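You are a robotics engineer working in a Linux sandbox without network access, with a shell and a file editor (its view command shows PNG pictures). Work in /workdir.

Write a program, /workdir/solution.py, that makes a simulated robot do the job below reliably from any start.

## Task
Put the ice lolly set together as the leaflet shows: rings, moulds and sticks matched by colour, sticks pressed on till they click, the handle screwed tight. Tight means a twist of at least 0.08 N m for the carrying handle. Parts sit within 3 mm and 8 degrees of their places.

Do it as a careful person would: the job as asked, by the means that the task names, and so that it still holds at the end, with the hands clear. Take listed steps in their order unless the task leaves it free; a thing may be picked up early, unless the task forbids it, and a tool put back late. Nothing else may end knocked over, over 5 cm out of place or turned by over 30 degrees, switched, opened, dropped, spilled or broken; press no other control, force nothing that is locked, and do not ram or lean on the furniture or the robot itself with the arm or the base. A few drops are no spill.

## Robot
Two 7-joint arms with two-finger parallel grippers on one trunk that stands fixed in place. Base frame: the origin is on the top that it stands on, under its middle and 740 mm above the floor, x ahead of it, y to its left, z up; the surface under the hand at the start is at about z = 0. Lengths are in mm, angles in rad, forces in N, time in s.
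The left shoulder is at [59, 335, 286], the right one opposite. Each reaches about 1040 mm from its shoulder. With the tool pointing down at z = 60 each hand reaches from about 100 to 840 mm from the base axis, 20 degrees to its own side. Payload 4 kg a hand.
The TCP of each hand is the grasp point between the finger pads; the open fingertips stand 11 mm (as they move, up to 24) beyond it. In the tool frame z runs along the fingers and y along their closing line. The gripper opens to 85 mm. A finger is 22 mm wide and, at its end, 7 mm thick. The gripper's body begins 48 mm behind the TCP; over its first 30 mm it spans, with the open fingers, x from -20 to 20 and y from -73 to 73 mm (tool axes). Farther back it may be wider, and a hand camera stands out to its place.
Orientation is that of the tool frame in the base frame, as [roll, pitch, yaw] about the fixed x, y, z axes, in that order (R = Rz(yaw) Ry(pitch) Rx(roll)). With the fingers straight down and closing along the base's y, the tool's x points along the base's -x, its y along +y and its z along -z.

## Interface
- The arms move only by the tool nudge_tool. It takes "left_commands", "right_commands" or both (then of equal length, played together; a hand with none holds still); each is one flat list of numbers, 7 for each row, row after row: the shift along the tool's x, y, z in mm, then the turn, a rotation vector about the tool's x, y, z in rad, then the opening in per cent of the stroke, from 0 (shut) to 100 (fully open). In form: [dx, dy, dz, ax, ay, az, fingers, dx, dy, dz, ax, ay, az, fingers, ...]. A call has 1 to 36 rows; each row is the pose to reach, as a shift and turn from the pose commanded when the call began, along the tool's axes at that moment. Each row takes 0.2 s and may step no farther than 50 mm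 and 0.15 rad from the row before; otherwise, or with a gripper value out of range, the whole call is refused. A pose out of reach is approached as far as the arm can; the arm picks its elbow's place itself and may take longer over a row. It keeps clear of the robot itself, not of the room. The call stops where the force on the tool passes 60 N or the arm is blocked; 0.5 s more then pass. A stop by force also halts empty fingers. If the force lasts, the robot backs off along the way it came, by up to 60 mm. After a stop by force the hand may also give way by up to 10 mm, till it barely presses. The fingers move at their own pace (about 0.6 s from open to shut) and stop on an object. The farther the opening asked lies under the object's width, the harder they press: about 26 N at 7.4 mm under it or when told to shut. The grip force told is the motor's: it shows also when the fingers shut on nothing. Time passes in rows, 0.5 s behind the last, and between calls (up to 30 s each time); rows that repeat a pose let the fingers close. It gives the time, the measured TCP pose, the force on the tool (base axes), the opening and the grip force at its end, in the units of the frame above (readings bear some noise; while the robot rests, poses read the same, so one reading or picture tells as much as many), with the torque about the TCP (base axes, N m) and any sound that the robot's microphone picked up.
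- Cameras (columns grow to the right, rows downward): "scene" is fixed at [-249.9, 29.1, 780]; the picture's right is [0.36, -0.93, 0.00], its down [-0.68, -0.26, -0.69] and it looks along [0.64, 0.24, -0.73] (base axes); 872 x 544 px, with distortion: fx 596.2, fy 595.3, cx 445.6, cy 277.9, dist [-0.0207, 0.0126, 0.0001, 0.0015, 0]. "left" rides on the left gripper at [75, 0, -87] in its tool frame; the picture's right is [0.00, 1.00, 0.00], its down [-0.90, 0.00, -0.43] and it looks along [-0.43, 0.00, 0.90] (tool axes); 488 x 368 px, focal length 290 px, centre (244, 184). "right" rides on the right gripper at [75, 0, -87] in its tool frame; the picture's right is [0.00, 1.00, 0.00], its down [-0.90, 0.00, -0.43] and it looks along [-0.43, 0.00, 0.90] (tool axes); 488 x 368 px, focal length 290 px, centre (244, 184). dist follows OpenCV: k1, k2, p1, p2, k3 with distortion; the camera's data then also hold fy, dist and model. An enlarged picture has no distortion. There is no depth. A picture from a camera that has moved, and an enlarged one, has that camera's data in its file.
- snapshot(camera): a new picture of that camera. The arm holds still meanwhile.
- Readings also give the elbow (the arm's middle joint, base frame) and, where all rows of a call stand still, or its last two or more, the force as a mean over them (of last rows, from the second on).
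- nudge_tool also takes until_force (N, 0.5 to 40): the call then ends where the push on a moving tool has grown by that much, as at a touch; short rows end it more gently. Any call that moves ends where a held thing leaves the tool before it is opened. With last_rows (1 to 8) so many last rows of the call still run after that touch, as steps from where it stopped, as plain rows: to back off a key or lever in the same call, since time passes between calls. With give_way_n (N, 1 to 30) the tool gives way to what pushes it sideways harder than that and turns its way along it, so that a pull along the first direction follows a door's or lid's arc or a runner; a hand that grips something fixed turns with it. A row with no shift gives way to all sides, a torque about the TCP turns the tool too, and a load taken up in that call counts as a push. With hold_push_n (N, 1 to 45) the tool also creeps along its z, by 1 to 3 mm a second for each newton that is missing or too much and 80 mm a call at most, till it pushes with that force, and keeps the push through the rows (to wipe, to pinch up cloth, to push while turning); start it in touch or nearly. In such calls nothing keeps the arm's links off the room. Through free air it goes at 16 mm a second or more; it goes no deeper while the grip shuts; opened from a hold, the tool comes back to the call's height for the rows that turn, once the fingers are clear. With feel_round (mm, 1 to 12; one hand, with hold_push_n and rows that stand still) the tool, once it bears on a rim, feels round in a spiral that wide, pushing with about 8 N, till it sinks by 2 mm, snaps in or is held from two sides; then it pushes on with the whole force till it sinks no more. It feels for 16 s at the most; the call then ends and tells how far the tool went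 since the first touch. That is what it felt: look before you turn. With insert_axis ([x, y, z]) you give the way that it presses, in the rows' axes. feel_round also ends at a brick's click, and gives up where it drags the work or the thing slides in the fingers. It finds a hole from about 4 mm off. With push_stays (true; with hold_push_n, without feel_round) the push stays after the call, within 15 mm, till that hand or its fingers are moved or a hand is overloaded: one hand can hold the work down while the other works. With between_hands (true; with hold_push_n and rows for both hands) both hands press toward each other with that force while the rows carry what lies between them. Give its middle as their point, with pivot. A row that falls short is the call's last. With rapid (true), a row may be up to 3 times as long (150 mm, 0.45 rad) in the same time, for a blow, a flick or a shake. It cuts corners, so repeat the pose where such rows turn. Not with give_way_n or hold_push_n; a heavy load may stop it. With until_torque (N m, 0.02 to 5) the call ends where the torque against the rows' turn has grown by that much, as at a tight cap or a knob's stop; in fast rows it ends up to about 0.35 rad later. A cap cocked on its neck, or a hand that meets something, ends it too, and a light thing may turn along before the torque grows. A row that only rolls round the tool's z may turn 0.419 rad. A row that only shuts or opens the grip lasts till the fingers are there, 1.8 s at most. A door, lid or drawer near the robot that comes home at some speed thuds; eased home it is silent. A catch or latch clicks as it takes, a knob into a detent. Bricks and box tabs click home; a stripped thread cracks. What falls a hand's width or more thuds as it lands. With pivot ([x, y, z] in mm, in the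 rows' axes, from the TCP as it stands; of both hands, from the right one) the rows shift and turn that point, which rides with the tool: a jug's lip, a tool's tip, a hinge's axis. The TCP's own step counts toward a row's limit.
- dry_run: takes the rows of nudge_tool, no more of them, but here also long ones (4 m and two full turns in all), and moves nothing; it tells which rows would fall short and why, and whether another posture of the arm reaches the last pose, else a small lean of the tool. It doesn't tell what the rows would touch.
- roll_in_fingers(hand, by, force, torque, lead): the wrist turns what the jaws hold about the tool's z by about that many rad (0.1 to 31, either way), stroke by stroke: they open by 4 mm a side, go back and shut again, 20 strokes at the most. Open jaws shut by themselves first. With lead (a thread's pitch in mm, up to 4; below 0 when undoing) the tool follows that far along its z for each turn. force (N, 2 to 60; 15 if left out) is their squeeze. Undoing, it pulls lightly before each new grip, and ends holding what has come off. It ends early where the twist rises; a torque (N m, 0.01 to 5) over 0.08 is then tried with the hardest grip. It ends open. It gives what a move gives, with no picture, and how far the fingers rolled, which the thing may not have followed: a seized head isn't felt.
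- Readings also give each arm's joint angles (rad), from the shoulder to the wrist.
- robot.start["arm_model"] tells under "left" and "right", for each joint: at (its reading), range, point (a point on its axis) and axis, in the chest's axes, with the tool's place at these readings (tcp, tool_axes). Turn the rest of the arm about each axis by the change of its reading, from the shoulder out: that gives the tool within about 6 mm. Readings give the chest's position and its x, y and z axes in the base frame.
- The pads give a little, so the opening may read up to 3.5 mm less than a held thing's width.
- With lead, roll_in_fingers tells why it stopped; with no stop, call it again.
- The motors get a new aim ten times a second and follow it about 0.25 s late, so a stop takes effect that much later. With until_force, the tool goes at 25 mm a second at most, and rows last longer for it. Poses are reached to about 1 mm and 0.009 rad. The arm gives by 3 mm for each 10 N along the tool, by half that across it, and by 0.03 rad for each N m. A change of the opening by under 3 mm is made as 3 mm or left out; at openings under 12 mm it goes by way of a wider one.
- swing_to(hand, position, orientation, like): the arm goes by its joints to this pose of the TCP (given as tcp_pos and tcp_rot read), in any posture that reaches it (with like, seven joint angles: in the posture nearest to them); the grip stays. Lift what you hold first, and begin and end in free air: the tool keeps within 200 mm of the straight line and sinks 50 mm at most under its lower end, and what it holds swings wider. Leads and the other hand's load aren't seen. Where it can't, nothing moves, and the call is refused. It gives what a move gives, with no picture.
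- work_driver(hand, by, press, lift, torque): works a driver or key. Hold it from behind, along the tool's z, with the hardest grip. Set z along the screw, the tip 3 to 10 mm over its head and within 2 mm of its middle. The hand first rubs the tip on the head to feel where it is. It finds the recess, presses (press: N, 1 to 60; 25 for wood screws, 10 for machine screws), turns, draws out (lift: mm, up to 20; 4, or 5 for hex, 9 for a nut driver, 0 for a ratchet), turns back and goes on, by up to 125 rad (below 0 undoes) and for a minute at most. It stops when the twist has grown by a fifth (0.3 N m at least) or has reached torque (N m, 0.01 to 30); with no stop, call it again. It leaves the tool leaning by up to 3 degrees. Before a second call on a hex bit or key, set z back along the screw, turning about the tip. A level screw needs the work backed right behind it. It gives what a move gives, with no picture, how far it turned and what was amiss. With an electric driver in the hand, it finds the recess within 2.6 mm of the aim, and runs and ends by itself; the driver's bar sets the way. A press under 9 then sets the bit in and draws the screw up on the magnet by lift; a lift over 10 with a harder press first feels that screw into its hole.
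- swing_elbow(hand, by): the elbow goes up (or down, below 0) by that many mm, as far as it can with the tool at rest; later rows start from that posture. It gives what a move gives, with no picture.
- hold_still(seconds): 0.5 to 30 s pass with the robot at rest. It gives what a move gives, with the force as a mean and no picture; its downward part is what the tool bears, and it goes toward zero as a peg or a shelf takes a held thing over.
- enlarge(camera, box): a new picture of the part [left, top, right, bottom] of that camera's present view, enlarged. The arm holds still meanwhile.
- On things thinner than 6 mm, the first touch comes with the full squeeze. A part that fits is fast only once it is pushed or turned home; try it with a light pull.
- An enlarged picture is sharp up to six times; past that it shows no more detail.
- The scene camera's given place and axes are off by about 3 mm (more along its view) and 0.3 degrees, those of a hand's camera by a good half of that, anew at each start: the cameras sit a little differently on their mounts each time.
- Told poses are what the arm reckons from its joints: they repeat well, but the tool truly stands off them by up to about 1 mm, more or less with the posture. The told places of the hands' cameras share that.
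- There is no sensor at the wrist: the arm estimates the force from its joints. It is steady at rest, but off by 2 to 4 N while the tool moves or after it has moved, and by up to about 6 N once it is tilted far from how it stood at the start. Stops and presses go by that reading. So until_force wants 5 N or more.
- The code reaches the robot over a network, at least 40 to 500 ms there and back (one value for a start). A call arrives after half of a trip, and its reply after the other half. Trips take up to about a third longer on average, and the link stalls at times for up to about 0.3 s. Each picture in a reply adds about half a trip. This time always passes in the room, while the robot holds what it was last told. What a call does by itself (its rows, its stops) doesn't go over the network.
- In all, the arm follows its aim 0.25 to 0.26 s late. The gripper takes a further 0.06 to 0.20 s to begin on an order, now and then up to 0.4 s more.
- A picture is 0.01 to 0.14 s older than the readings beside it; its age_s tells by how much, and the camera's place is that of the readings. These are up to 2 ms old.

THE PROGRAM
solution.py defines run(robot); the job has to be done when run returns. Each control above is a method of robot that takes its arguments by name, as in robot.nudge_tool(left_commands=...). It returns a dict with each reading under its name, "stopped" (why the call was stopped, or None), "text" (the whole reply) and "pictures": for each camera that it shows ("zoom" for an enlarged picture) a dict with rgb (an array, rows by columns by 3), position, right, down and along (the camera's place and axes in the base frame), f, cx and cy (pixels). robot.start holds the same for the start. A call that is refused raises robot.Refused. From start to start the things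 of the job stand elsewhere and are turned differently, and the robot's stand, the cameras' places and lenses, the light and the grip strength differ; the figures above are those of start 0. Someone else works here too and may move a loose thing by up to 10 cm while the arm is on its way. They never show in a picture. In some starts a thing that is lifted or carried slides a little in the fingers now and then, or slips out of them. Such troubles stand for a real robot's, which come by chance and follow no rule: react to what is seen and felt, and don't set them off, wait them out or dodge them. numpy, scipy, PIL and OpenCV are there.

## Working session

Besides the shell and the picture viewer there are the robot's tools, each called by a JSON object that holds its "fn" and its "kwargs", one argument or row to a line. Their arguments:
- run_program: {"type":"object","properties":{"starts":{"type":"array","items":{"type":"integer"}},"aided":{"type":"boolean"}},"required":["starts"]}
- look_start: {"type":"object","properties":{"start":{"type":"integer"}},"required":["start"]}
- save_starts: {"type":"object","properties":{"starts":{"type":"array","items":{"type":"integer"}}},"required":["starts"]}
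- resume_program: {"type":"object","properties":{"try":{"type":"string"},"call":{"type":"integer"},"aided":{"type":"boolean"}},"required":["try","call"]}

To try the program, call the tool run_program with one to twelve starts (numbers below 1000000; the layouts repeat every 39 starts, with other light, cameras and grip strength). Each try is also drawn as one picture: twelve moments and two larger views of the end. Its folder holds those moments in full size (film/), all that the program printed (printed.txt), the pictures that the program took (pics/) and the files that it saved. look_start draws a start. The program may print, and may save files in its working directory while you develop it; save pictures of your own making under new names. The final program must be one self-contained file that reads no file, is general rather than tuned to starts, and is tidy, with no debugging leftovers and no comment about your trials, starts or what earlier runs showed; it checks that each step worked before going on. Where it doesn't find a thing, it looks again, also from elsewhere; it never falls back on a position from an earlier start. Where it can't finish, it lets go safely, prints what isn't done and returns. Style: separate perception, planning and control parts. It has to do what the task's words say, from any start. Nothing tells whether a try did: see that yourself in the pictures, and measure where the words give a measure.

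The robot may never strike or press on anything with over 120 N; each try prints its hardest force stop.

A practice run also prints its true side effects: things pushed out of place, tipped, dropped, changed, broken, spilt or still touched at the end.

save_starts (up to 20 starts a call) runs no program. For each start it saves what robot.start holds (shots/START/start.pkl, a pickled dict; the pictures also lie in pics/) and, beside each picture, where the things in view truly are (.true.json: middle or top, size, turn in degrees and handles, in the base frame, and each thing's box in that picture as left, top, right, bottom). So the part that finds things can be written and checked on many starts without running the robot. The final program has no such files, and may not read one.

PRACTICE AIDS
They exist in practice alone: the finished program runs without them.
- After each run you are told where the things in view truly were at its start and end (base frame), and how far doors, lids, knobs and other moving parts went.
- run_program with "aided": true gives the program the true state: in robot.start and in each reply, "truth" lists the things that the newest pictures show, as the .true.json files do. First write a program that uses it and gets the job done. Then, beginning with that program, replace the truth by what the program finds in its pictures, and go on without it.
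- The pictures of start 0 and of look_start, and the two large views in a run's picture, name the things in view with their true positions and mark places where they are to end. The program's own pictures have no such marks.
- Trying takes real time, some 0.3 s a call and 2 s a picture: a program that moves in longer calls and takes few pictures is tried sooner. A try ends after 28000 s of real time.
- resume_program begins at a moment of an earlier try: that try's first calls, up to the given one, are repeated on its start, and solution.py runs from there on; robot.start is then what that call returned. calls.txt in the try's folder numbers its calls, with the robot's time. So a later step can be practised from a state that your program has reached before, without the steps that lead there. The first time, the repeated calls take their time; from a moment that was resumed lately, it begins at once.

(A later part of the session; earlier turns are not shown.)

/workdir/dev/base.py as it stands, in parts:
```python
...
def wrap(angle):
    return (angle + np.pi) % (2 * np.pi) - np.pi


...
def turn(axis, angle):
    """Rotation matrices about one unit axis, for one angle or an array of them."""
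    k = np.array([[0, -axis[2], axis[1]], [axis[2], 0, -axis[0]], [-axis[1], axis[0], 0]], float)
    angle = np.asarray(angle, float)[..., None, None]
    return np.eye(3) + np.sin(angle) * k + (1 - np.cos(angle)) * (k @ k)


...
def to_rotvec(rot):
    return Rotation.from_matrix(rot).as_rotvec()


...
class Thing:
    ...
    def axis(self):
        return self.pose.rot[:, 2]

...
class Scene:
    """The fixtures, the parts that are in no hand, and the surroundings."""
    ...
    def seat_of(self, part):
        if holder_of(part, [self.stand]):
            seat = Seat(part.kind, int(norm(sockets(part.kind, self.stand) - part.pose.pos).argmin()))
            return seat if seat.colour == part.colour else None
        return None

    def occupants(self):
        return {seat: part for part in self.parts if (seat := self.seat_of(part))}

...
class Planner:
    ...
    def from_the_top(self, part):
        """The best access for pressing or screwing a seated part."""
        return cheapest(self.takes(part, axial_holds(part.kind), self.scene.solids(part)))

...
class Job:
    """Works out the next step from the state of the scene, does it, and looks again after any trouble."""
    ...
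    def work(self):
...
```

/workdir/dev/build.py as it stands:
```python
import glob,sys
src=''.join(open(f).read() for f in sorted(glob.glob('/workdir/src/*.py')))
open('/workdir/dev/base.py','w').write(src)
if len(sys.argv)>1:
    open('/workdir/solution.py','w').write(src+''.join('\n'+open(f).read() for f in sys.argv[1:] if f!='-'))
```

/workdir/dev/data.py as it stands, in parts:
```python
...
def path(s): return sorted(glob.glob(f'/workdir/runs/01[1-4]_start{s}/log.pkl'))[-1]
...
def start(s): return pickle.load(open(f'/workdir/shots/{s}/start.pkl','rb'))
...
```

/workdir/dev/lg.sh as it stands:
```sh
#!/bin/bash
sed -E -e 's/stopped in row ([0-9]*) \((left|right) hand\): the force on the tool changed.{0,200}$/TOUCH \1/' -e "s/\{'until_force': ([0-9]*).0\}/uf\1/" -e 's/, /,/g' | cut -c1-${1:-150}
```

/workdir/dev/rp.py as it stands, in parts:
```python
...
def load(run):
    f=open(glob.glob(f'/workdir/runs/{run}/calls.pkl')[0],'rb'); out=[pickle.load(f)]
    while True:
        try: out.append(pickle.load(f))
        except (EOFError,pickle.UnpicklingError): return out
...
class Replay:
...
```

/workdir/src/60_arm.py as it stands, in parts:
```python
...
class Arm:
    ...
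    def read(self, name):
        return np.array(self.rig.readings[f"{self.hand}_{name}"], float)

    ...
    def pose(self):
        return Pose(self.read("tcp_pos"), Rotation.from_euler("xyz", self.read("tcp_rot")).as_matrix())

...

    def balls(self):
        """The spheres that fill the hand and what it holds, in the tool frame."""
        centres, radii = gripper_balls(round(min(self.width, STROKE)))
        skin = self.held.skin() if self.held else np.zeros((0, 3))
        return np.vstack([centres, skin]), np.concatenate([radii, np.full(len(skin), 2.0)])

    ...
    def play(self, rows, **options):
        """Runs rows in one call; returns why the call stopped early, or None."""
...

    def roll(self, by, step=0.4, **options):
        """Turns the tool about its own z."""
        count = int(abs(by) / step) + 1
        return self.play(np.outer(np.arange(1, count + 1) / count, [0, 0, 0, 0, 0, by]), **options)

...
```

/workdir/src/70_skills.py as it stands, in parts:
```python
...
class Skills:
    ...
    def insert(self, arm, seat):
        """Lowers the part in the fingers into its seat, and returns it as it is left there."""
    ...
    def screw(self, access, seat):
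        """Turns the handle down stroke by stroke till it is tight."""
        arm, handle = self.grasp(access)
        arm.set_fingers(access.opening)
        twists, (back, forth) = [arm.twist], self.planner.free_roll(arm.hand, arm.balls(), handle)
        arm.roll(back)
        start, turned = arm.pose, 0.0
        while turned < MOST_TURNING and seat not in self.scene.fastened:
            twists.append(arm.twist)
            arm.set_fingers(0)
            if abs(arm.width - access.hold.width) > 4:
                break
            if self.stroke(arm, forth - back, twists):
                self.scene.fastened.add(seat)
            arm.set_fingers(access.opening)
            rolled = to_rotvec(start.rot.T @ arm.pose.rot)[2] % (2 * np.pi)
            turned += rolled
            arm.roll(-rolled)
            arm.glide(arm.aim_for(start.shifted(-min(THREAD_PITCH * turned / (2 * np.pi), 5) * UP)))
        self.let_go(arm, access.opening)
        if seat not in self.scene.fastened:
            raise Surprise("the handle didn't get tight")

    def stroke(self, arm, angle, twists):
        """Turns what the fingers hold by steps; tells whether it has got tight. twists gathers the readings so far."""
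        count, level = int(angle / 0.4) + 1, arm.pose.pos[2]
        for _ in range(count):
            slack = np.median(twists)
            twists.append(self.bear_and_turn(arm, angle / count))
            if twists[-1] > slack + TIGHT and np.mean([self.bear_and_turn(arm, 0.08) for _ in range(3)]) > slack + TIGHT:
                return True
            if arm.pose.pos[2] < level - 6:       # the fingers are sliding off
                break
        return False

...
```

```bash
cd /workdir && export OMP_NUM_THREADS=1 OPENBLAS_NUM_THREADS=1 && cat > dev/ed.py <<'EOF'
def sub(path, old, new):
    s=open(path).read(); assert s.count(old)==1,(path,old,s.count(old)); open(path,'w').write(s.replace(old,new))
EOF
python3 - <<'EOF'
import sys; sys.path.insert(0,'dev')
from ed import sub
sub('src/70_skills.py','''            rolled = to_rotvec(start.rot.T @ arm.pose.rot)[2] % (2 * np.pi)
            turned += rolled
            arm.roll(-rolled)
''','''            turned += arm.rolled_from(start)
            arm.roll(-arm.rolled_from(start))
''')
sub('src/70_skills.py','''        count, level = int(angle / 0.4) + 1, arm.pose.pos[2]
        for _ in range(count):''','''        count, start = int(angle / 0.4) + 1, arm.pose
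        for _ in range(count):''')
sub('src/70_skills.py','''            if arm.pose.pos[2] < level - 6:       # the fingers are sliding off
                break''','''            if arm.rolled_from(start) > angle - 0.2 or arm.pose.pos[2] < start.pos[2] - 6:        # or the fingers slide off
                break''')
sub('src/60_arm.py','''    def balls(self):''','''    def rolled_from(self, start):
        """How far the tool has turned about its z since this pose, up to three quarters of a turn."""
        return wrap(to_rotvec(start.rot.T @ self.pose.rot)[2] - np.pi / 2) + np.pi / 2

    def balls(self):''')
sub('src/60_arm.py','''    def roll(self, by, step=0.4, **options):
        """Turns the tool about its own z."""
        count = int(abs(by) / step) + 1
        return self.play(np.outer(np.arange(1, count + 1) / count, [0, 0, 0, 0, 0, by]), **options)''','''    def roll(self, by):
        """Turns the tool about its own z."""
        count = int(abs(by) / 0.4) + 1
        return self.play(np.outer(np.arange(1, count + 1) / count, [0, 0, 0, 0, 0, by]))''')
EOF
python3 dev/build.py && python3 dev/build.py dev/debug.py; grep -n -E "PLAN|snap" runs/017_start2/log.txt | tail -4 | cut -c1-200; sed -n '/^PLAN.*handle/,$p' runs/017_start2/log.txt | head -50 | cut -c1-170; grep -c REFUSED runs/017_start2/log.txt
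```

```text
391:   #369 789s nudge l [332.5, 457.9, 124.4] F [-2.5, 1.2, 1.8] Mz 0.34 w 16.8 {'until_force': 20} heard: snap stopped in row 23 (left hand): the force on the tool changed by as much as was asked; t
397:PLAN 793s (3s) handle [159.  99.  17.] tilt91 left slant105 w31 open51 -> [280. 620.  13.] cost 1.3+0.3
428:PLAN 856s (0s) handle [281. 620.  14.] tilt87 left slant-30 w31 open51 -> ('handle', 0) cost 1.2+0.4
542:PLAN 1068s (0s) None
PLAN 793s (3s) handle [159.  99.  17.] tilt91 left slant105 w31 open51 -> [280. 620.  13.] cost 1.3+0.3
   #373 797s nudge l [279.0, 549.1, 154.4] F [-1.9, 1.6, -0.7] Mz 0.33 w 51.1
   #374 800s swing l [587.9, 569.5, 133.7] F [-4.0, 0.4, 0.5] Mz 0.17 w 51.1
   #375 804s swing l [718.0, 457.5, 203.2] F [-3.4, 1.0, -0.2] Mz -0.11 w 51.1
   #376 806s swing l [566.3, 229.6, 202.2] F [-2.9, 0.0, -0.3] Mz 0.0 w 51.1
   #377 810s swing l [162.5, 61.1, 254.6] F [-0.5, -0.5, -1.8] Mz -0.19 w 51.1
   #378 812s swing l [162.4, 61.7, 134.4] F [0.0, -1.1, -1.4] Mz -0.18 w 51.1
  part handle (0.0s) sup 0.9 moved [-0.7 -1.   0.4] err [-1.   0.2  0.7]
   #381 815s nudge l [138.8, 62.2, 74.6] F [0.3, 0.0, -0.7] Mz -0.12 w 51.1 {'until_force': 12.0}
  part handle (0.1s) sup 0.94 moved [ 0.1 -0.1 -0.3] err [-0.9  0.   0.4]
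   #384 818s nudge l [123.7, 62.8, 31.4] F [-0.5, 0.1, -1.3] Mz -0.03 w 51.1 {'until_force': 12.0}
   #385 820s nudge l [123.7, 63.0, 31.3] F [-0.5, 0.3, -1.2] Mz -0.02 w 31.6
   #386 822s nudge l [123.6, 27.8, 73.9] F [0.0, -0.5, -2.1] Mz -0.09 w 31.6 {'until_force': 20}
   #387 824s nudge l [124.1, -5.6, 117.8] F [-0.9, -0.3, -1.5] Mz -0.08 w 31.6
  held (0.4s) sup 0.64 foot [-121.9    1.2    7.5] moved [-7.2  0.8 22.2] axis [ 0.991 -0.006  0.131] err [ -1.7   4.8 -13.4]
 onward (0s) handle [159.  99.  17.] tilt91 left slant98 w31 open51 -> [280. 620.  13.] cost 0.0+0.4
   #389 828s swing l [350.8, 137.1, 157.4] F [0.1, -1.2, -1.8] Mz -0.2 w 31.6
   #390 832s swing l [411.7, 414.1, 206.5] F [-0.3, -0.7, -1.6] Mz -0.2 w 31.6
   #391 836s swing l [244.4, 659.6, 269.0] F [-0.1, -0.1, -0.6] Mz -0.2 w 31.6
   #392 838s swing l [244.7, 659.3, 149.2] F [-1.1, -0.2, -1.1] Mz -0.08 w 31.6
  held (0.2s) sup 0.86 foot [-114.     0.4  -17.5] moved [  7.9  -0.8 -25. ] axis [ 0.951 -0.002  0.309] err [ 0.   0.  -0.8]
   #394 839s nudge l [244.8, 659.3, 149.6] F [-1.1, -0.2, -1.1] Mz -0.07 w 31.6
Trouble: the handle has slid in the fingers
 onward (0s) handle [159.  99.  17.] tilt91 left slant108 w31 open51 -> [280. 620.  13.] cost 0.0+0.2
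   #395 841s swing l [248.5, 655.2, 144.5] F [-0.2, -1.1, -1.7] Mz -0.13 w 31.6
  held (0.0s) sup 0.86 foot [-113.9   -0.6  -16.4] moved [ 0.2 -1.   1.1] axis [0.957 0.007 0.289] err [0.5 0.6 0.1]
   #397 845s nudge l [248.6, 653.9, 57.2] F [-0.1, -0.1, -1.6] Mz -0.04 w 31.6 {'until_force': 12.0}
   #398 852s nudge l [248.5, 654.1, 31.3] F [0.0, -0.2, -0.7] Mz -0.16 w 31.6 {'until_force': 5} stopped in row 30 (left hand): the force on the tool changed by as much a
   #399 853s nudge l [248.5, 654.0, 31.2] F [-0.1, 0.1, -1.9] Mz -0.11 w 51.1
   #400 856s nudge l [284.5, 637.6, 134.1] F [0.4, 0.1, -2.2] Mz -0.09 w 51.1
  part handle (0.0s) sup 0.93 moved [0.9 0.2 0.7] err [-0.1  0.2  1.1]
PLAN 856s (0s) handle [281. 620.  14.] tilt87 left slant-30 w31 open51 -> ('handle', 0) cost 1.2+0.4
   #402 857s nudge l [284.2, 637.7, 133.7] F [0.4, 0.1, -2.3] Mz -0.09 w 51.1
   #403 861s swing l [395.8, 930.9, 146.3] F [-2.0, -0.8, -0.7] Mz -0.31 w 51.1
   #404 864s swing l [398.8, 922.6, 115.5] F [-3.0, 0.5, 0.2] Mz -0.28 w 51.1
   #405 867s swing l [169.2, 731.5, 86.5] F [-3.0, 1.7, 0.1] Mz 0.1 w 51.1
  part handle (0.0s) sup 0.91 moved [ 1.1 -1.  -0.5] err [ 1.  -0.8  0.6]
   #408 871s nudge l [208.7, 692.6, 49.2] F [-3.5, 1.7, -1.3] Mz 0.21 w 51.1 {'until_force': 12.0}
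  part handle (0.0s) sup 0.94 moved [-0.1 -0.  -0.3] err [ 1.  -0.8  0.3]
   #411 874s nudge l [234.6, 666.6, 25.0] F [-4.0, 1.6, -0.6] Mz 0.29 w 51.1 {'until_force': 12.0}
   #412 875s nudge l [234.4, 666.9, 25.1] F [-4.0, 1.5, -0.5] Mz 0.3 w 31.9
   #413 878s nudge l [234.7, 667.3, 80.3] F [-3.2, 0.9, -1.0] Mz 0.37 w 31.9 {'until_force': 20}
   #414 880s nudge l [235.1, 667.0, 135.6] F [-3.0, 1.7, -1.6] Mz 0.08 w 31.9
  held (0.0s) sup 0.94 foot [ 59.9   0.7 120.3] moved [-0.   0.5  0.3] axis [-0.51  -0.008 -0.86 ] err [ 0.8 -0.9 -0.7]
 onward (0s) handle [281. 620.  14.] tilt87 left slant31 w31 open51 -> ('handle', 0) cost 0.0+0.5
   #416 883s swing l [499.8, 777.6, 167.9] F [-2.7, 0.3, -0.7] Mz -0.02 w 31.9
   #417 REFUSED swing_to it found no way there; nothing moved
   #418 885s swing l [602.8, 778.5, 238.9] F [-3.8, -0.3, -1.4] Mz -0.21 w 31.9
   #419 888s swing l [636.4, 726.9, 298.1] F [-3.5, -1.2, -0.6] Mz -0.14 w 31.9
   #420 890s swing l [601.8, 628.7, 319.6] F [-3.1, -0.3, -1.1] Mz -0.38 w 31.9
3
```

```bash
cd /workdir && sed -n '/^PLAN.*handle/,$p' runs/017_start2/log.txt | sed -n 50,80p | cut -c1-170; sed -n '425,440p' runs/017_start2/calls.txt
```

```text
   #420 890s swing l [601.8, 628.7, 319.6] F [-3.1, -0.3, -1.1] Mz -0.38 w 31.9
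   #421 892s swing l [505.9, 500.1, 315.0] F [-0.8, -0.8, -1.0] Mz -0.18 w 31.9
   #422 894s swing l [355.4, 372.2, 324.3] F [0.2, -0.7, -0.8] Mz -0.11 w 31.9
   #423 895s swing l [355.2, 371.6, 273.6] F [-0.5, -0.5, -1.4] Mz -0.31 w 31.9
  held (0.0s) sup 0.92 foot [ 59.1   1.2 121. ] moved [-0.8  0.5  0.7] axis [-0.505 -0.007 -0.863] err [-0.7  1.6 -0.7]
  stand True [351.3 383.4  -0.8] 39.7 sup 0.89 err [-0.7  0.4 -0.8]
   #425 900s nudge l [354.9, 373.4, 195.3] F [-0.5, -0.9, -0.6] Mz -0.18 w 31.9 {'until_force': 12.0}
   #426 900s nudge l [354.8, 373.4, 195.6] F [-0.4, -1.0, -0.6] Mz -0.17 w 31.9
   #427 906s nudge l [353.8, 374.7, 168.6] F [-2.4, 2.2, 0.0] Mz -0.25 w 31.9 {'until_force': 7} stopped in row 22 (left hand): the force on the tool changed by as much a
   #428 907s nudge l [354.5, 373.7, 168.6] F [-1.7, 0.1, -0.8] Mz -0.23 w 51.6
   #429 909s nudge l [368.9, 319.1, 264.1] F [-1.3, -0.9, -0.9] Mz -0.34 w 51.6
  stand True [351.  383.7  -1.6] 39.3 sup 0.9 err [-1.   0.7 -1.6]
  shows ('handle', 0) True 0.73
  part handle (0.4s) sup 0.0 moved [-0.3  0.3 -0.7] err [-1.   0.4 -1.6]
   #431 910s nudge l [368.8, 319.4, 263.6] F [-1.2, -1.0, -0.9] Mz -0.36 w 51.6
   #432 913s swing l [350.5, 383.6, 272.5] F [-1.4, -1.0, -0.2] Mz -0.16 w 51.6
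  stand True [351.8 382.8  -1.4] 39.3 sup 0.91 err [-0.2 -0.2 -1.4]
  shows ('handle', 0) True 0.66
  part handle (0.4s) sup 0.0 moved [ 0.6 -0.8  0.2] err [-0.4 -0.4 -1.4]
   #435 917s nudge l [351.6, 382.7, 207.6] F [-0.9, 0.1, -1.0] Mz 0.04 w 51.6 {'until_force': 12.0}
  stand True [351.9 382.9  -1.3] 39.4 sup 0.92 err [-0.1 -0.1 -1.3]
  shows ('handle', 0) True 0.8
  part handle (0.8s) sup 0.0 moved [-0.2  0.4  0.1] err [-0.6  0.  -1.3]
   #438 921s nudge l [351.1, 383.6, 162.7] F [-1.7, -0.9, -0.4] Mz -0.04 w 51.6 {'until_force': 12.0}
   #439 922s nudge l [351.1, 382.9, 162.4] F [-1.3, -2.7, -0.7] Mz -0.06 w 31.6
   #440 923s nudge l [351.1, 383.0, 162.4] F [-1.7, -1.0, -0.6] Mz -0.04 w 50.9
   #441 925s nudge l [351.6, 382.8, 162.2] F [-2.3, -0.5, -1.5] Mz -0.21 w 50.9
   #442 927s nudge l [351.3, 383.3, 162.8] F [-2.0, -0.3, -1.6] Mz -0.15 w 31.6
   #443 936s nudge l [351.9, 382.0, 161.3] F [-3.3, -5.8, 16.4] Mz -0.04 w 31.6 {'hold_push_n': 15.0, 'until_torque': 0.2}
   #444 938s nudge l [351.7, 382.0, 161.3] F [-0.5, -1.8, -1.3] Mz 0.0 w 50.9
   #445 941s nudge l [351.4, 383.2, 155.2] F [-1.2, 0.6, -0.8] Mz -0.13 w 50.9
425 906.7 s nudge_tool
426 909.0 s nudge_tool
427 909.1 s snapshot
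428 910.5 s nudge_tool
429 912.9 s swing_to
430 913.1 s snapshot
431 913.7 s dry_run
432 917.0 s nudge_tool
433 917.1 s snapshot
434 918.2 s dry_run
435 920.6 s nudge_tool
436 921.9 s nudge_tool
437 923.0 s nudge_tool
438 924.9 s nudge_tool
439 926.9 s nudge_tool
440 936.0 s nudge_tool
```

{"fn": "resume_program", "kwargs": {
  "try": "017_start2",
  "call": 429,
  "aided": true
}}

```text
start 2: the program ran to its end; ended at 1606 s after 306 calls; force stops 0; side effects: none; picture: runs/020_start2/film.png
truly, at the start (base frame, mm): lolly stand middle [351.0, 384.0, 22.0], turned 40.0 degrees; lolly mould middle [490.0, 472.0, 47.0], turned -147.0 degrees; lolly mould middle [436.0, 593.0, 39.0], turned -128.0 degrees; lolly mould middle [545.0, 350.0, 39.0], turned 135.0 degrees; lolly mould middle [451.0, 531.0, 47.0], turned -147.0 degrees; lolly mould middle [651.0, 479.0, 39.0], turned -122.0 degrees; lolly mould middle [550.0, 511.0, 47.0], turned -147.0 degrees; lolly stick middle [152.0, 223.0, 59.0], turned -135.0 degrees; lolly stick middle [224.0, 69.0, 31.0], turned -138.0 degrees; lolly stick middle [251.0, 223.0, 59.0], turned -135.0 degrees; lolly stick middle [398.0, 128.0, 23.0], turned -58.0 degrees; lolly stick middle [258.0, 322.0, 23.0], turned 57.0 degrees; lolly stick middle [202.0, 173.0, 59.0], turned -135.0 degrees; carrying handle middle [159.0, 98.0, 17.0], turned -139.0 degrees; lolly leaflet middle [534.0, 113.0, 133.0], turned -131.0 degrees; mould board middle [520.0, 491.0, 12.0], turned -147.0 degrees
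truly, at the end (base frame, mm): lolly stand middle [352.0, 382.0, 22.0], turned 39.0 degrees; lolly mould middle [306.0, 345.0, 49.0], turned -119.0 degrees; lolly mould middle [362.0, 322.0, 49.0], turned -175.0 degrees; lolly mould middle [408.0, 361.0, 49.0], turned 170.0 degrees; lolly mould middle [398.0, 420.0, 49.0], turned -162.0 degrees; lolly mould middle [342.0, 441.0, 49.0], turned -120.0 degrees; lolly mould middle [297.0, 404.0, 49.0], turned 136.0 degrees; lolly stick middle [306.0, 345.0, 82.0], turned 148.0 degrees; lolly stick middle [362.0, 322.0, 82.0], turned -93.0 degrees; lolly stick middle [408.0, 361.0, 82.0], turned -75.0 degrees; lolly stick middle [398.0, 420.0, 82.0], turned -95.0 degrees; lolly stick middle [342.0, 441.0, 82.0], turned 64.0 degrees; lolly stick middle [297.0, 404.0, 82.0], turned -76.0 degrees; carrying handle middle [352.0, 382.0, 96.0], turned -55.0 degrees; lolly leaflet middle [534.0, 113.0, 133.0], turned -131.0 degrees; mould board middle [520.0, 491.0, 12.0], turned -147.0 degrees
EXCEPTION
```

```bash
cd /workdir && grep -E '^(PLAN|SURVEY|Trouble|END|Not|The set)|REFUSED' runs/020_start2/log.txt | dev/lg.sh 150; grep -n "until_force': 32" runs/020_start2/log.txt | cut -c1-200; sed -n '/hold_push/,$p' runs/020_start2/log.txt | sed -e "s/{'hold_push_n': 12.0, 'push_stays': True}/P/" | cut -c1-130 | grep -v '^ *File\|^    [a-z]' | awk 'NR<22 || NR>88'
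```

```text
SURVEY 985s (32s) True 13 seated 10 ['green mould 0.73','blue mould 0.73','red mould 0.55','red mould 0.00','handle 0.52'] 305MB
PLAN 1272s (0s) None
SURVEY 1341s (27s) True 13 seated 13 ['blue mould 0.73','red mould 0.00','handle 0.52'] 316MB
PLAN 1341s (0s) None
SURVEY 1444s (24s) True 13 seated 13 ['blue mould 0.73','red mould 0.00','handle 0.52'] 317MB
PLAN 1444s (0s) None
SURVEY 1545s (23s) True 13 seated 13 ['blue mould 0.73','red mould 0.00','handle 0.52'] 317MB
PLAN 1545s (0s) None
END 1606s cpu 120s
34:   #45 1039s nudge l [399.3, 420.5, 116.7] F [-1.6, -0.3, 2.5] Mz -0.06 w 16.3 {'until_force': 32} stopped in row 12 (left hand): the force on the tool changed by as much as was asked; the commande
49:   #58 1058s nudge l [362.2, 322.6, 116.3] F [-1.7, -0.9, 0.5] Mz -0.11 w 16.3 {'until_force': 32} stopped in row 11 (left hand): the force on the tool changed by as much as was asked; the commande
64:   #71 1078s nudge l [297.3, 402.2, 116.2] F [-0.8, -0.2, 0.8] Mz -0.16 w 16.1 {'until_force': 32} stopped in row 10 (left hand): the force on the tool changed by as much as was asked; the commande
   #87 1100s nudge l [352.4, 381.2, 164.6] F [-3.4, -0.6, 12.7] Mz -0.06 w 31.6 P
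   #88 1101s nudge l [351.9, 381.3, 164.5] F [-1.8, 1.3, 11.1] Mz -0.02 w 31.6 P
   #89 1103s nudge l [351.6, 381.6, 164.5] F [-2.4, 0.3, 10.1] Mz -0.12 w 31.6 P
   #90 1104s nudge l [351.4, 381.9, 164.4] F [-3.2, 2.8, 14.1] Mz -0.21 w 31.6 P
   #91 1106s nudge l [351.3, 382.2, 164.4] F [-4.0, 0.8, 11.5] Mz -0.04 w 31.6 P
   #92 1108s nudge l [351.4, 382.5, 164.3] F [-1.9, 2.0, 13.9] Mz -0.23 w 31.6 P
   #93 1109s nudge l [351.3, 383.0, 164.2] F [2.1, 3.2, 10.7] Mz -0.12 w 31.6 P
   #94 1111s nudge l [351.7, 383.4, 164.1] F [-0.1, -1.3, 12.5] Mz -0.26 w 31.6 P
   #95 1112s nudge l [349.8, 383.1, 158.8] F [-1.4, -1.0, -0.7] Mz -0.15 w 51.1
   #96 1115s nudge l [349.8, 382.6, 159.3] F [-1.1, 0.0, -0.9] Mz -0.28 w 51.1
   #97 1116s nudge l [350.9, 381.4, 163.5] F [-0.7, 0.1, -1.5] Mz -0.12 w 51.1
   #98 1117s nudge l [351.7, 381.6, 163.7] F [0.9, 0.7, -0.4] Mz -0.18 w 31.2
   #99 1119s nudge l [352.0, 381.5, 163.4] F [-1.8, 0.5, 11.4] Mz -0.12 w 31.2 P
   #100 1120s nudge l [351.9, 381.6, 163.3] F [-2.2, 0.0, 13.4] Mz 0.03 w 31.2 P
   #101 1122s nudge l [351.6, 381.7, 163.2] F [-2.1, -0.2, 10.9] Mz -0.1 w 31.2 P
   #102 1124s nudge l [351.4, 381.8, 162.9] F [-0.9, 0.9, 10.0] Mz -0.06 w 31.2 P
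   #103 1125s nudge l [351.4, 382.1, 162.8] F [-0.9, 2.5, 12.6] Mz -0.12 w 31.2 P
   #104 1127s nudge l [351.5, 382.3, 162.7] F [-0.9, 1.6, 11.7] Mz -0.11 w 31.2 P
   #105 1128s nudge l [351.6, 382.7, 162.6] F [0.3, 0.0, 11.1] Mz -0.12 w 31.2 P
   #106 1130s nudge l [351.9, 382.8, 162.6] F [0.3, -0.7, 10.3] Mz -0.17 w 31.2 P
   #107 1131s nudge l [349.2, 382.8, 156.9] F [-2.4, -1.4, -1.1] Mz -0.12 w 50.9
   #175 1242s nudge l [351.4, 382.2, 160.8] F [-0.9, 0.1, 12.3] Mz -0.33 w 31.6 P
   #176 1243s nudge l [351.7, 382.3, 160.7] F [-2.3, 3.1, 11.8] Mz -0.06 w 31.6 P
   #177 1245s nudge l [351.7, 382.7, 160.6] F [-1.3, 1.6, 11.9] Mz -0.19 w 31.6 P
   #178 1247s nudge l [352.0, 382.8, 160.5] F [-0.4, 0.3, 13.5] Mz 0.14 w 31.6 P
   #179 1248s nudge l [352.0, 382.9, 160.5] F [0.3, 0.7, 10.9] Mz 0.02 w 31.6 P
   #180 1250s nudge l [352.1, 382.9, 160.5] F [-0.1, 0.6, 13.7] Mz -0.08 w 31.6 P
   #181 1251s nudge l [352.1, 382.9, 160.4] F [0.1, 0.7, 11.1] Mz -0.14 w 31.6 P
   #182 1252s nudge l [349.6, 381.6, 155.1] F [-2.3, 0.0, -0.6] Mz -0.07 w 51.1
   #183 1256s nudge l [350.0, 382.3, 155.1] F [-1.4, 0.0, -2.0] Mz -0.08 w 51.1
   #184 1256s nudge l [351.4, 381.0, 160.2] F [-1.8, 0.3, -0.9] Mz 0.04 w 51.1
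   #185 1258s nudge l [351.9, 381.0, 160.4] F [0.3, 0.4, -1.2] Mz -0.02 w 31.2
   #186 1260s nudge l [351.9, 381.2, 160.1] F [-1.3, -0.7, 10.8] Mz -0.14 w 31.2 P
   #187 1261s nudge l [351.7, 381.4, 160.1] F [-1.7, -1.4, 10.9] Mz 0.09 w 31.2 P
   #188 1263s nudge l [351.5, 381.4, 160.0] F [-1.3, -0.6, 10.7] Mz -0.05 w 31.2 P
   #189 1264s nudge l [351.6, 381.5, 159.9] F [-1.0, -1.4, 12.6] Mz 0.24 w 31.2 P
   #190 1266s nudge l [351.6, 381.6, 159.4] F [-1.5, -1.5, 12.9] Mz 0.47 w 31.6 P
   #191 1267s nudge l [350.4, 380.4, 154.8] F [-2.0, -0.4, -0.8] Mz -0.17 w 50.9
   #192 1268s nudge l [350.9, 380.6, 154.4] F [-1.8, -0.8, -1.5] Mz -0.02 w 50.9
   #193 1269s nudge l [350.8, 381.3, 159.7] F [-1.9, -1.0, -1.2] Mz -0.14 w 50.9
   #194 1270s nudge l [350.7, 381.3, 159.7] F [-1.8, -1.0, -1.3] Mz -0.14 w 50.9
   #195 1272s nudge l [350.9, 379.7, 270.1] F [-0.5, 0.2, -1.8] Mz -0.06 w 50.9
PLAN 1272s (0s) None
   #196 1275s swing l [318.7, 413.3, 247.6] F [-0.1, 0.1, -1.7] Mz -0.04 w 50.9
   #197 1278s swing l [305.1, 446.1, 291.7] F [-0.6, 1.0, -1.5] Mz 0.05 w 50.9
   #198 1280s swing l [292.3, 477.6, 380.3] F [-0.5, -0.3, -1.0] Mz -0.12 w 50.9
   #200 1283s swing l [380.5, 626.2, 379.8] F [-3.0, -1.1, -2.2] Mz -0.15 w 50.9
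   #202 1286s swing l [582.0, 550.5, 380.0] F [-1.5, -0.4, -0.5] Mz -0.13 w 50.9
   #204 1289s swing l [429.3, 443.8, 380.4] F [-0.1, 0.1, -1.3] Mz -0.16 w 50.9
   #206 1292s swing l [357.1, 290.6, 380.4] F [-1.4, -0.5, -1.3] Mz -0.18 w 50.9
   #208 1295s swing l [609.8, 339.5, 379.4] F [-1.8, -0.8, -1.1] Mz -0.09 w 50.9
   #210 1300s swing l [529.1, 329.2, 380.1] F [-1.2, -0.5, -1.0] Mz -0.29 w 50.9
   #212 1303s swing l [350.2, 334.2, 379.9] F [-0.4, 0.2, -0.7] Mz -0.14 w 50.9
   #214 1311s swing l [205.3, 493.0, 437.9] F [-2.0, 0.2, -1.3] Mz -0.22 w 50.9
   #215 1316s swing r [249.7, 129.0, 380.0] F [-0.1, 0.7, 0.3] Mz 0.13 w 35.2
   #217 1320s swing r [218.0, -76.3, 380.2] F [-0.1, 2.2, -0.5] Mz 0.08 w 35.2
   #219 1324s swing r [235.5, -168.5, 380.3] F [0.3, 1.6, 0.0] Mz 0.2 w 35.2
   #221 1330s swing r [377.6, -77.0, 380.1] F [0.8, 0.6, -0.8] Mz 0.09 w 35.2
   #223 1333s swing r [326.4, 82.6, 379.3] F [-0.3, 2.0, -1.1] Mz 0.05 w 35.2
   #225 1338s swing r [400.0, -62.1, 380.4] F [-0.2, 1.1, 0.7] Mz 0.12 w 35.2
   #227 1341s swing r [215.4, 50.6, 380.5] F [0.8, 0.5, -0.9] Mz 0.13 w 35.2
  shows ('stick', 4) True 0.95
  shows ('stick', 0) True 0.93
  shows ('stick', 3) True 0.85
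  shows ('stick', 1) True 0.85
  shows ('stick', 2) True 0.95
  shows ('stick', 5) True 0.86
  shows ('stick', 4) True 0.95
  shows ('mould', 4) True 0.95
  shows ('stick', 2) True 0.95
  shows ('mould', 2) True 0.95
  shows ('stick', 0) True 0.93
  shows ('mould', 0) True 0.93
  shows ('handle', 0) True 0.42
SURVEY 1341s (27s) True 13 seated 13 ['blue mould 0.73', 'red mould 0.00', 'handle 0.52'] 316MB
PLAN 1341s (0s) None
   #229 1377s swing r [203.1, -164.8, 437.5] F [0.5, 2.0, -1.0] Mz 0.06 w 35.2
   #230 1384s swing l [320.6, 491.0, 379.9] F [-0.6, -0.3, -2.2] Mz -0.01 w 50.9
   #232 1387s swing l [355.8, 641.7, 380.0] F [-1.7, -0.8, -0.9] Mz -0.07 w 50.9
   #234 1391s swing l [551.3, 562.5, 380.1] F [-1.5, 0.0, -1.9] Mz -0.05 w 50.9
   #236 1394s swing l [439.1, 423.6, 380.1] F [-2.0, -0.7, -1.3] Mz -0.12 w 50.9
   #238 1396s swing l [350.5, 271.1, 379.7] F [-1.6, -0.8, -1.4] Mz -0.18 w 50.9
   #240 1400s swing l [599.6, 322.9, 379.7] F [-0.9, -0.7, -0.4] Mz -0.15 w 50.9
   #242 1405s swing l [503.0, 340.6, 379.8] F [-1.6, -0.6, -1.8] Mz -0.13 w 50.9
   #244 1409s swing l [328.9, 345.7, 380.0] F [-1.6, 0.0, -1.2] Mz -0.13 w 50.9
   #246 1417s swing l [205.3, 492.9, 437.9] F [-1.6, -0.3, -1.4] Mz -0.03 w 50.9
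   #247 1422s swing r [263.9, 142.5, 380.2] F [0.3, 1.6, -0.4] Mz 0.09 w 35.2
   #249 1425s swing r [248.6, -47.3, 380.1] F [0.5, 0.6, -0.8] Mz 0.06 w 35.2
   #251 1428s swing r [264.6, -157.8, 379.9] F [-0.5, 0.7, 0.7] Mz 0.22 w 35.2
   #253 1434s swing r [388.3, -84.1, 379.6] F [-0.8, 1.1, 0.5] Mz 0.09 w 35.2
   #255 1436s swing r [358.5, 74.1, 379.5] F [1.0, 1.3, 0.4] Mz 0.02 w 35.2
   #257 1441s swing r [375.2, -66.4, 380.3] F [0.7, 0.4, -0.2] Mz 0.19 w 35.2
   #259 1444s swing r [253.0, 47.7, 379.7] F [0.0, 1.3, 0.6] Mz 0.19 w 35.2
  shows ('stick', 4) True 0.95
  shows ('stick', 0) True 0.95
  shows ('stick', 3) True 0.92
  shows ('stick', 1) True 0.97
  shows ('stick', 2) True 0.94
  shows ('stick', 5) True 0.97
  shows ('stick', 4) True 0.95
  shows ('mould', 4) True 0.95
  shows ('stick', 2) True 0.94
  shows ('mould', 2) True 0.94
  shows ('stick', 0) True 0.95
  shows ('mould', 0) True 0.95
  shows ('handle', 0) True 0.5
  shows ('stick', 1) True 0.97
  shows ('mould', 1) True 0.97
  shows ('stick', 3) True 0.92
  shows ('mould', 3) True 0.92
  shows ('stick', 5) True 0.97
  shows ('mould', 5) True 0.97
SURVEY 1444s (24s) True 13 seated 13 ['blue mould 0.73', 'red mould 0.00', 'handle 0.52'] 317MB
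PLAN 1444s (0s) None
   #261 1477s swing r [203.2, -164.7, 437.5] F [-0.4, 0.9, 0.1] Mz 0.1 w 35.2
   #262 1484s swing l [314.9, 473.5, 379.9] F [-1.8, 0.3, -1.1] Mz -0.12 w 50.9
   #264 1489s swing l [381.3, 632.6, 379.7] F [-1.5, 0.1, -1.4] Mz -0.05 w 50.9
   #266 1492s swing l [581.9, 570.9, 379.8] F [-1.1, 0.9, -2.3] Mz -0.15 w 50.9
   #268 1496s swing l [396.7, 464.4, 379.8] F [-1.3, -0.6, -1.1] Mz -0.03 w 50.9
   #270 1499s swing l [315.1, 257.7, 380.3] F [-1.8, -0.1, -1.5] Mz -0.15 w 50.9
   #272 1503s swing l [570.4, 342.3, 380.1] F [-1.2, -0.2, -0.5] Mz -0.01 w 50.9
   #274 1507s swing l [534.9, 351.6, 380.1] F [-1.7, -0.5, -1.3] Mz -0.11 w 50.9
   #276 1510s swing l [327.8, 321.0, 380.0] F [-1.8, 0.1, -2.0] Mz -0.13 w 50.9
   #278 1518s swing l [205.8, 493.3, 438.1] F [-1.4, 0.0, -1.8] Mz -0.11 w 50.9
   #279 1523s swing r [260.8, 136.9, 379.9] F [-0.5, 0.6, -0.4] Mz 0.11 w 35.2
   #281 1526s swing r [228.8, -59.8, 380.0] F [-0.3, 0.3, 0.2] Mz 0.14 w 35.2
   #283 1529s swing r [257.9, -131.1, 380.0] F [0.3, 1.3, 0.6] Mz -0.05 w 35.2
   #285 1533s swing r [367.5, -92.5, 379.3] F [0.6, -0.4, -1.3] Mz 0.07 w 35.2
   #287 1539s swing r [348.4, 59.6, 380.3] F [0.4, 0.1, 0.1] Mz 0.05 w 35.2
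   #289 1543s swing r [407.4, -40.9, 380.1] F [0.1, 1.2, -0.3] Mz 0.06 w 35.2
   #291 1545s swing r [250.5, 65.7, 380.2] F [0.9, 0.9, 1.4] Mz 0.12 w 35.2
  shows ('stick', 4) True 0.92
  shows ('stick', 0) True 0.93
  shows ('stick', 3) True 0.91
  shows ('stick', 1) True 0.96
  shows ('stick', 2) True 0.95
  shows ('stick', 5) True 0.97
  shows ('stick', 4) True 0.92
  shows ('mould', 4) True 0.92
  shows ('stick', 2) True 0.95
  shows ('mould', 2) True 0.95
  shows ('stick', 0) True 0.93
  shows ('mould', 0) True 0.93
  shows ('handle', 0) True 0.49
  shows ('stick', 1) True 0.96
  shows ('mould', 1) True 0.96
  shows ('stick', 3) True 0.91
  shows ('mould', 3) True 0.91
  shows ('stick', 5) True 0.97
  shows ('mould', 5) True 0.97
SURVEY 1545s (23s) True 13 seated 13 ['blue mould 0.73', 'red mould 0.00', 'handle 0.52'] 317MB
PLAN 1545s (0s) None
   #293 1575s swing r [203.3, -164.7, 437.7] F [0.0, -0.5, -1.0] Mz 0.11 w 35.2
   #294 1582s swing l [299.3, 481.3, 380.3] F [-1.6, 0.7, -0.1] Mz -0.13 w 50.9
   #296 1586s swing l [393.2, 628.5, 379.7] F [-0.7, -0.2, -1.8] Mz -0.22 w 50.9
   #298 1591s swing l [577.0, 544.0, 380.1] F [0.1, -0.2, -2.3] Mz -0.11 w 50.9
   #300 1594s swing l [435.4, 432.7, 380.3] F [-0.9, 0.2, -1.9] Mz -0.12 w 50.9
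   #302 1596s swing l [328.3, 270.0, 380.0] F [-1.3, 0.5, -1.1] Mz -0.23 w 50.9
   #304 1600s swing l [598.5, 347.0, 379.5] F [-1.4, 0.3, -1.7] Mz -0.09 w 50.9
   #306 1606s swing l [540.3, 344.8, 380.2] F [-1.5, 0.7, -0.2] Mz -0.29 w 50.9
Traceback (most recent call last):
SystemError: dev abort

END 1606s cpu 120s
```

```bash
cd /workdir && cat dev/rp.py && grep "hold_push" runs/020_start2/log.txt | sed -e 's/.*Mz \([-0-9.]*\) .*/\1/' | tr '\n' ' '; sed -n '18,36p' runs/020_start2/log.txt | cut -c1-200
```

```text
import pickle,cv2,numpy as np,glob
def load(run):
    f=open(glob.glob(f'/workdir/runs/{run}/calls.pkl')[0],'rb'); out=[pickle.load(f)]
    while True:
        try: out.append(pickle.load(f))
        except (EOFError,pickle.UnpicklingError): return out
def reply(C,n):
    r=dict(C[n][2]); r['pictures']={k:{**v,'rgb':cv2.imdecode(v['rgb'],1)} for k,v in r['pictures'].items()}; return r
def pic(C,n): return list(reply(C,n)['pictures'].values())[0]
def mont(C,ns,out='/workdir/v/a.png',w=4,scale=1):
    ims=[cv2.resize(pic(C,n)['rgb'][...,::-1].copy(),None,fx=scale,fy=scale,interpolation=cv2.INTER_CUBIC) for n in ns]
    for n,i in zip(ns,ims): cv2.putText(i,str(n),(5,20),0,0.7,(0,255,255),2)
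    while len(ims)%w: ims.append(ims[0]*0)
    cv2.imwrite(out,np.vstack([np.hstack(ims[i:i+w]) for i in range(0,len(ims),w)]))
class Done(Exception): pass
class Replay:
    class Refused(Exception): pass
    def __init__(s,C,stop=None): s.C=C; s.start=C[0]; s.n=0; s.stop=stop or len(C)-1
    def __getattr__(s,name):
        def call(**kw):
            s.n+=1
            if s.n>s.stop: raise Done
            assert s.C[s.n][0]==name,(s.n,name,s.C[s.n][0])
            if isinstance(s.C[s.n][2],str): raise s.Refused(s.C[s.n][2])
            return reply(s.C,s.n)
        return call
-0.06 -0.02 -0.12 -0.21 -0.04 -0.23 -0.12 -0.26 -0.12 0.03 -0.1 -0.06 -0.12 -0.11 -0.12 -0.17 -0.07 -0.11 -0.07 -0.02 0.0 -0.12 -0.16 -0.01 -0.14 -0.08 -0.15 -0.2 -0.05 -0.14 -0.22 -0.06 -0.06 -0.1 -0.11 -0.18 -0.22 -0.16 -0.06 -0.07 -0.1 -0.13 -0.01 -0.04 0.0 -0.01 -0.14 0.06 -0.11 -0.02 -0.15 -0.09 -0.05 -0.17 -0.08 -0.02 -0.12 -0.14 -0.09 -0.18 -0.33 -0.06 -0.19 0.14 0.02 -0.08 -0.14 -0.14 0.09 -0.05 0.24 0.47    #30 978s swing r [249.2, -52.2, 651.2] F [1.1, -0.3, -1.0] Mz 0.3 w 35.2
   #31 982s swing r [389.8, -60.5, 379.7] F [-0.2, 0.1, -0.1] Mz 0.08 w 35.2
   #33 985s swing r [230.0, 60.0, 379.8] F [0.3, -0.2, -0.5] Mz 0.17 w 35.2
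SURVEY 985s (32s) True 13 seated 10 ['green mould 0.73', 'blue mould 0.73', 'red mould 0.55', 'red mould 0.00', 'handle 0.52'] 305MB
   #35 1023s swing r [203.6, -164.9, 437.8] F [-0.4, 0.6, -0.5] Mz 0.19 w 35.2
   #36 1024s nudge l [205.5, 493.0, 438.0] F [-0.8, -0.4, -0.8] Mz -0.08 w 35.5
   #37 1027s swing l [398.5, 419.9, 229.3] F [-1.3, -0.4, -0.6] Mz -0.07 w 35.5
  stand True [351.5 382.2  -0.2] -140.4 sup 0.89 err [-0.5 -0.8 -0.2]
  shows ('stick', 3) True 0.77
  part red stick (0.3s) sup 0.89 moved [-0.2 -0.8 -0.3] err [-0.1 -0.5  0.1]
   #40 1031s nudge l [397.4, 420.4, 163.7] F [-1.7, -0.9, -1.5] Mz 0.0 w 35.5 {'until_force': 12.0}
  stand True [351.5 382.   -0.6] -140.4 sup 0.88 err [-0.5 -1.  -0.6]
  shows ('stick', 3) True 0.88
  part red stick (0.6s) sup 0.89 moved [ 0.  -0.3 -0.3] err [-0.1 -0.9 -0.2]
   #43 1034s nudge l [397.3, 420.4, 119.2] F [-1.0, -0.1, -1.0] Mz 0.01 w 35.5 {'until_force': 12.0}
   #44 1035s nudge l [397.5, 420.0, 119.4] F [-0.7, -0.5, -1.2] Mz -0.01 w 16.3
   #45 1039s nudge l [399.3, 420.5, 116.7] F [-1.6, -0.3, 2.5] Mz -0.06 w 16.3 {'until_force': 32} stopped in row 12 (left hand): the force on the tool changed by as much as was asked; the commanded p
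   #46 1040s nudge l [398.4, 420.1, 116.8] F [-0.2, 0.4, -0.2] Mz -0.02 w 16.3
   #47 1041s nudge l [397.9, 419.7, 116.4] F [-1.2, 0.1, -0.6] Mz -0.15 w 35.5
```

```bash
cd /workdir && export OMP_NUM_THREADS=1 OPENBLAS_NUM_THREADS=1 && cat > dev/t30.py <<'EOF'
import sys; sys.path.insert(0,'dev')
import rp,pickle,base as B
from base import *
C=rp.load('020_start2'); R=rp.Replay(C,228); job=Job(R)
n=[0]
_t=Scene.take_in
def t(s,*a):
    r=_t(s,*a)
    for p in s.parts: print(p.name,p.pose.pos.round(1),p.axis.round(3),round(p.support,2),s.seat_of(p))
    for seat,p in s.occupants().items():
        if seat.kind=='stick': 
            a=job.planner.from_the_top(p); print(seat,a and a.cost)
    return r
Scene.take_in=t
try: job.work()
except rp.Done: pass
EOF
python3 dev/t30.py
```

```text
green stick [341.2 441.7  34.3] [ 0.003 -0.002  1.   ] 0.96 Seat(kind='stick', index=4)
red stick [305.4 344.6  35.1] [0.006 0.006 1.   ] 0.95 Seat(kind='stick', index=0)
red stick [398.2 421.5  34.9] [-0.001 -0.005  1.   ] 0.89 Seat(kind='stick', index=3)
green stick [361.7 323.1  34.9] [0.    0.004 1.   ] 0.79 Seat(kind='stick', index=1)
blue stick [407.7 361.9  34.5] [-0.008  0.002  1.   ] 0.95 Seat(kind='stick', index=2)
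blue stick [295.7 403.5  34.9] [0.004 0.002 1.   ] 0.86 Seat(kind='stick', index=5)
green mould [342.  441.7  21.3] [0.002 0.007 1.   ] 0.73 Seat(kind='mould', index=4)
green mould [342.9 441.1  18.8] [-0.024  0.013  1.   ] 0.81 Seat(kind='mould', index=4)
blue mould [406.1 366.3  20.2] [ 0.021 -0.054  0.998] 0.78 Seat(kind='mould', index=2)
blue mould [407.9 360.2  18.4] [-0.017  0.031  0.999] 0.73 Seat(kind='mould', index=2)
red mould [303.4 341.9  18.5] [0.054 0.052 0.997] 0.55 Seat(kind='mould', index=0)
red mould [303.9 345.1  19.9] [ 0.032 -0.002  0.999] 0.0 Seat(kind='mould', index=0)
handle [352.  383.1  36.5] [-0.002 -0.001  1.   ] 0.52 Seat(kind='handle', index=0)
Seat(kind='stick', index=4) None
Seat(kind='stick', index=0) None
Seat(kind='stick', index=3) 0.12460583603596762
Seat(kind='stick', index=1) 0.25347877124356466
Seat(kind='stick', index=2) None
Seat(kind='stick', index=5) 1.138403561937411
green stick [341.9 441.3  34.2] [ 0.003 -0.003  1.   ] 0.96 Seat(kind='stick', index=4)
red stick [305.5 344.5  35. ] [0.006 0.006 1.   ] 0.95 Seat(kind='stick', index=0)
red stick [398.8 420.7  34.8] [-0.001 -0.005  1.   ] 0.89 Seat(kind='stick', index=3)
green stick [361.7 322.5  34.8] [0.    0.004 1.   ] 0.79 Seat(kind='stick', index=1)
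blue stick [408.  361.   34.4] [-0.008  0.002  1.   ] 0.95 Seat(kind='stick', index=2)
blue stick [296.2 403.4  34.8] [0.004 0.002 1.   ] 0.86 Seat(kind='stick', index=5)
green mould [343.7 440.7  18.7] [-0.024  0.013  1.   ] 0.81 Seat(kind='mould', index=4)
blue mould [408.1 359.3  18.3] [-0.017  0.031  0.999] 0.73 Seat(kind='mould', index=2)
red mould [304.1 344.9  19.8] [ 0.032 -0.002  0.999] 0.0 Seat(kind='mould', index=0)
handle [352.4 382.7  36.4] [-0.002 -0.001  1.   ] 0.52 Seat(kind='handle', index=0)
green mould [361.1 324.2  15.7] [ 0.002 -0.029  1.   ] 0.9 Seat(kind='mould', index=1)
red mould [398.6 420.5  13.1] [-0.015 -0.001  1.   ] 0.87 Seat(kind='mould', index=3)
blue mould [297.9 401.5  17.3] [-0.043  0.053  0.998] 0.84 Seat(kind='mould', index=5)
Seat(kind='stick', index=4) None
Seat(kind='stick', index=0) None
Seat(kind='stick', index=3) 0.1251871761386785
Seat(kind='stick', index=1) 1.2599205456789622
Seat(kind='stick', index=2) None
Seat(kind='stick', index=5) 4.247111212375539
```

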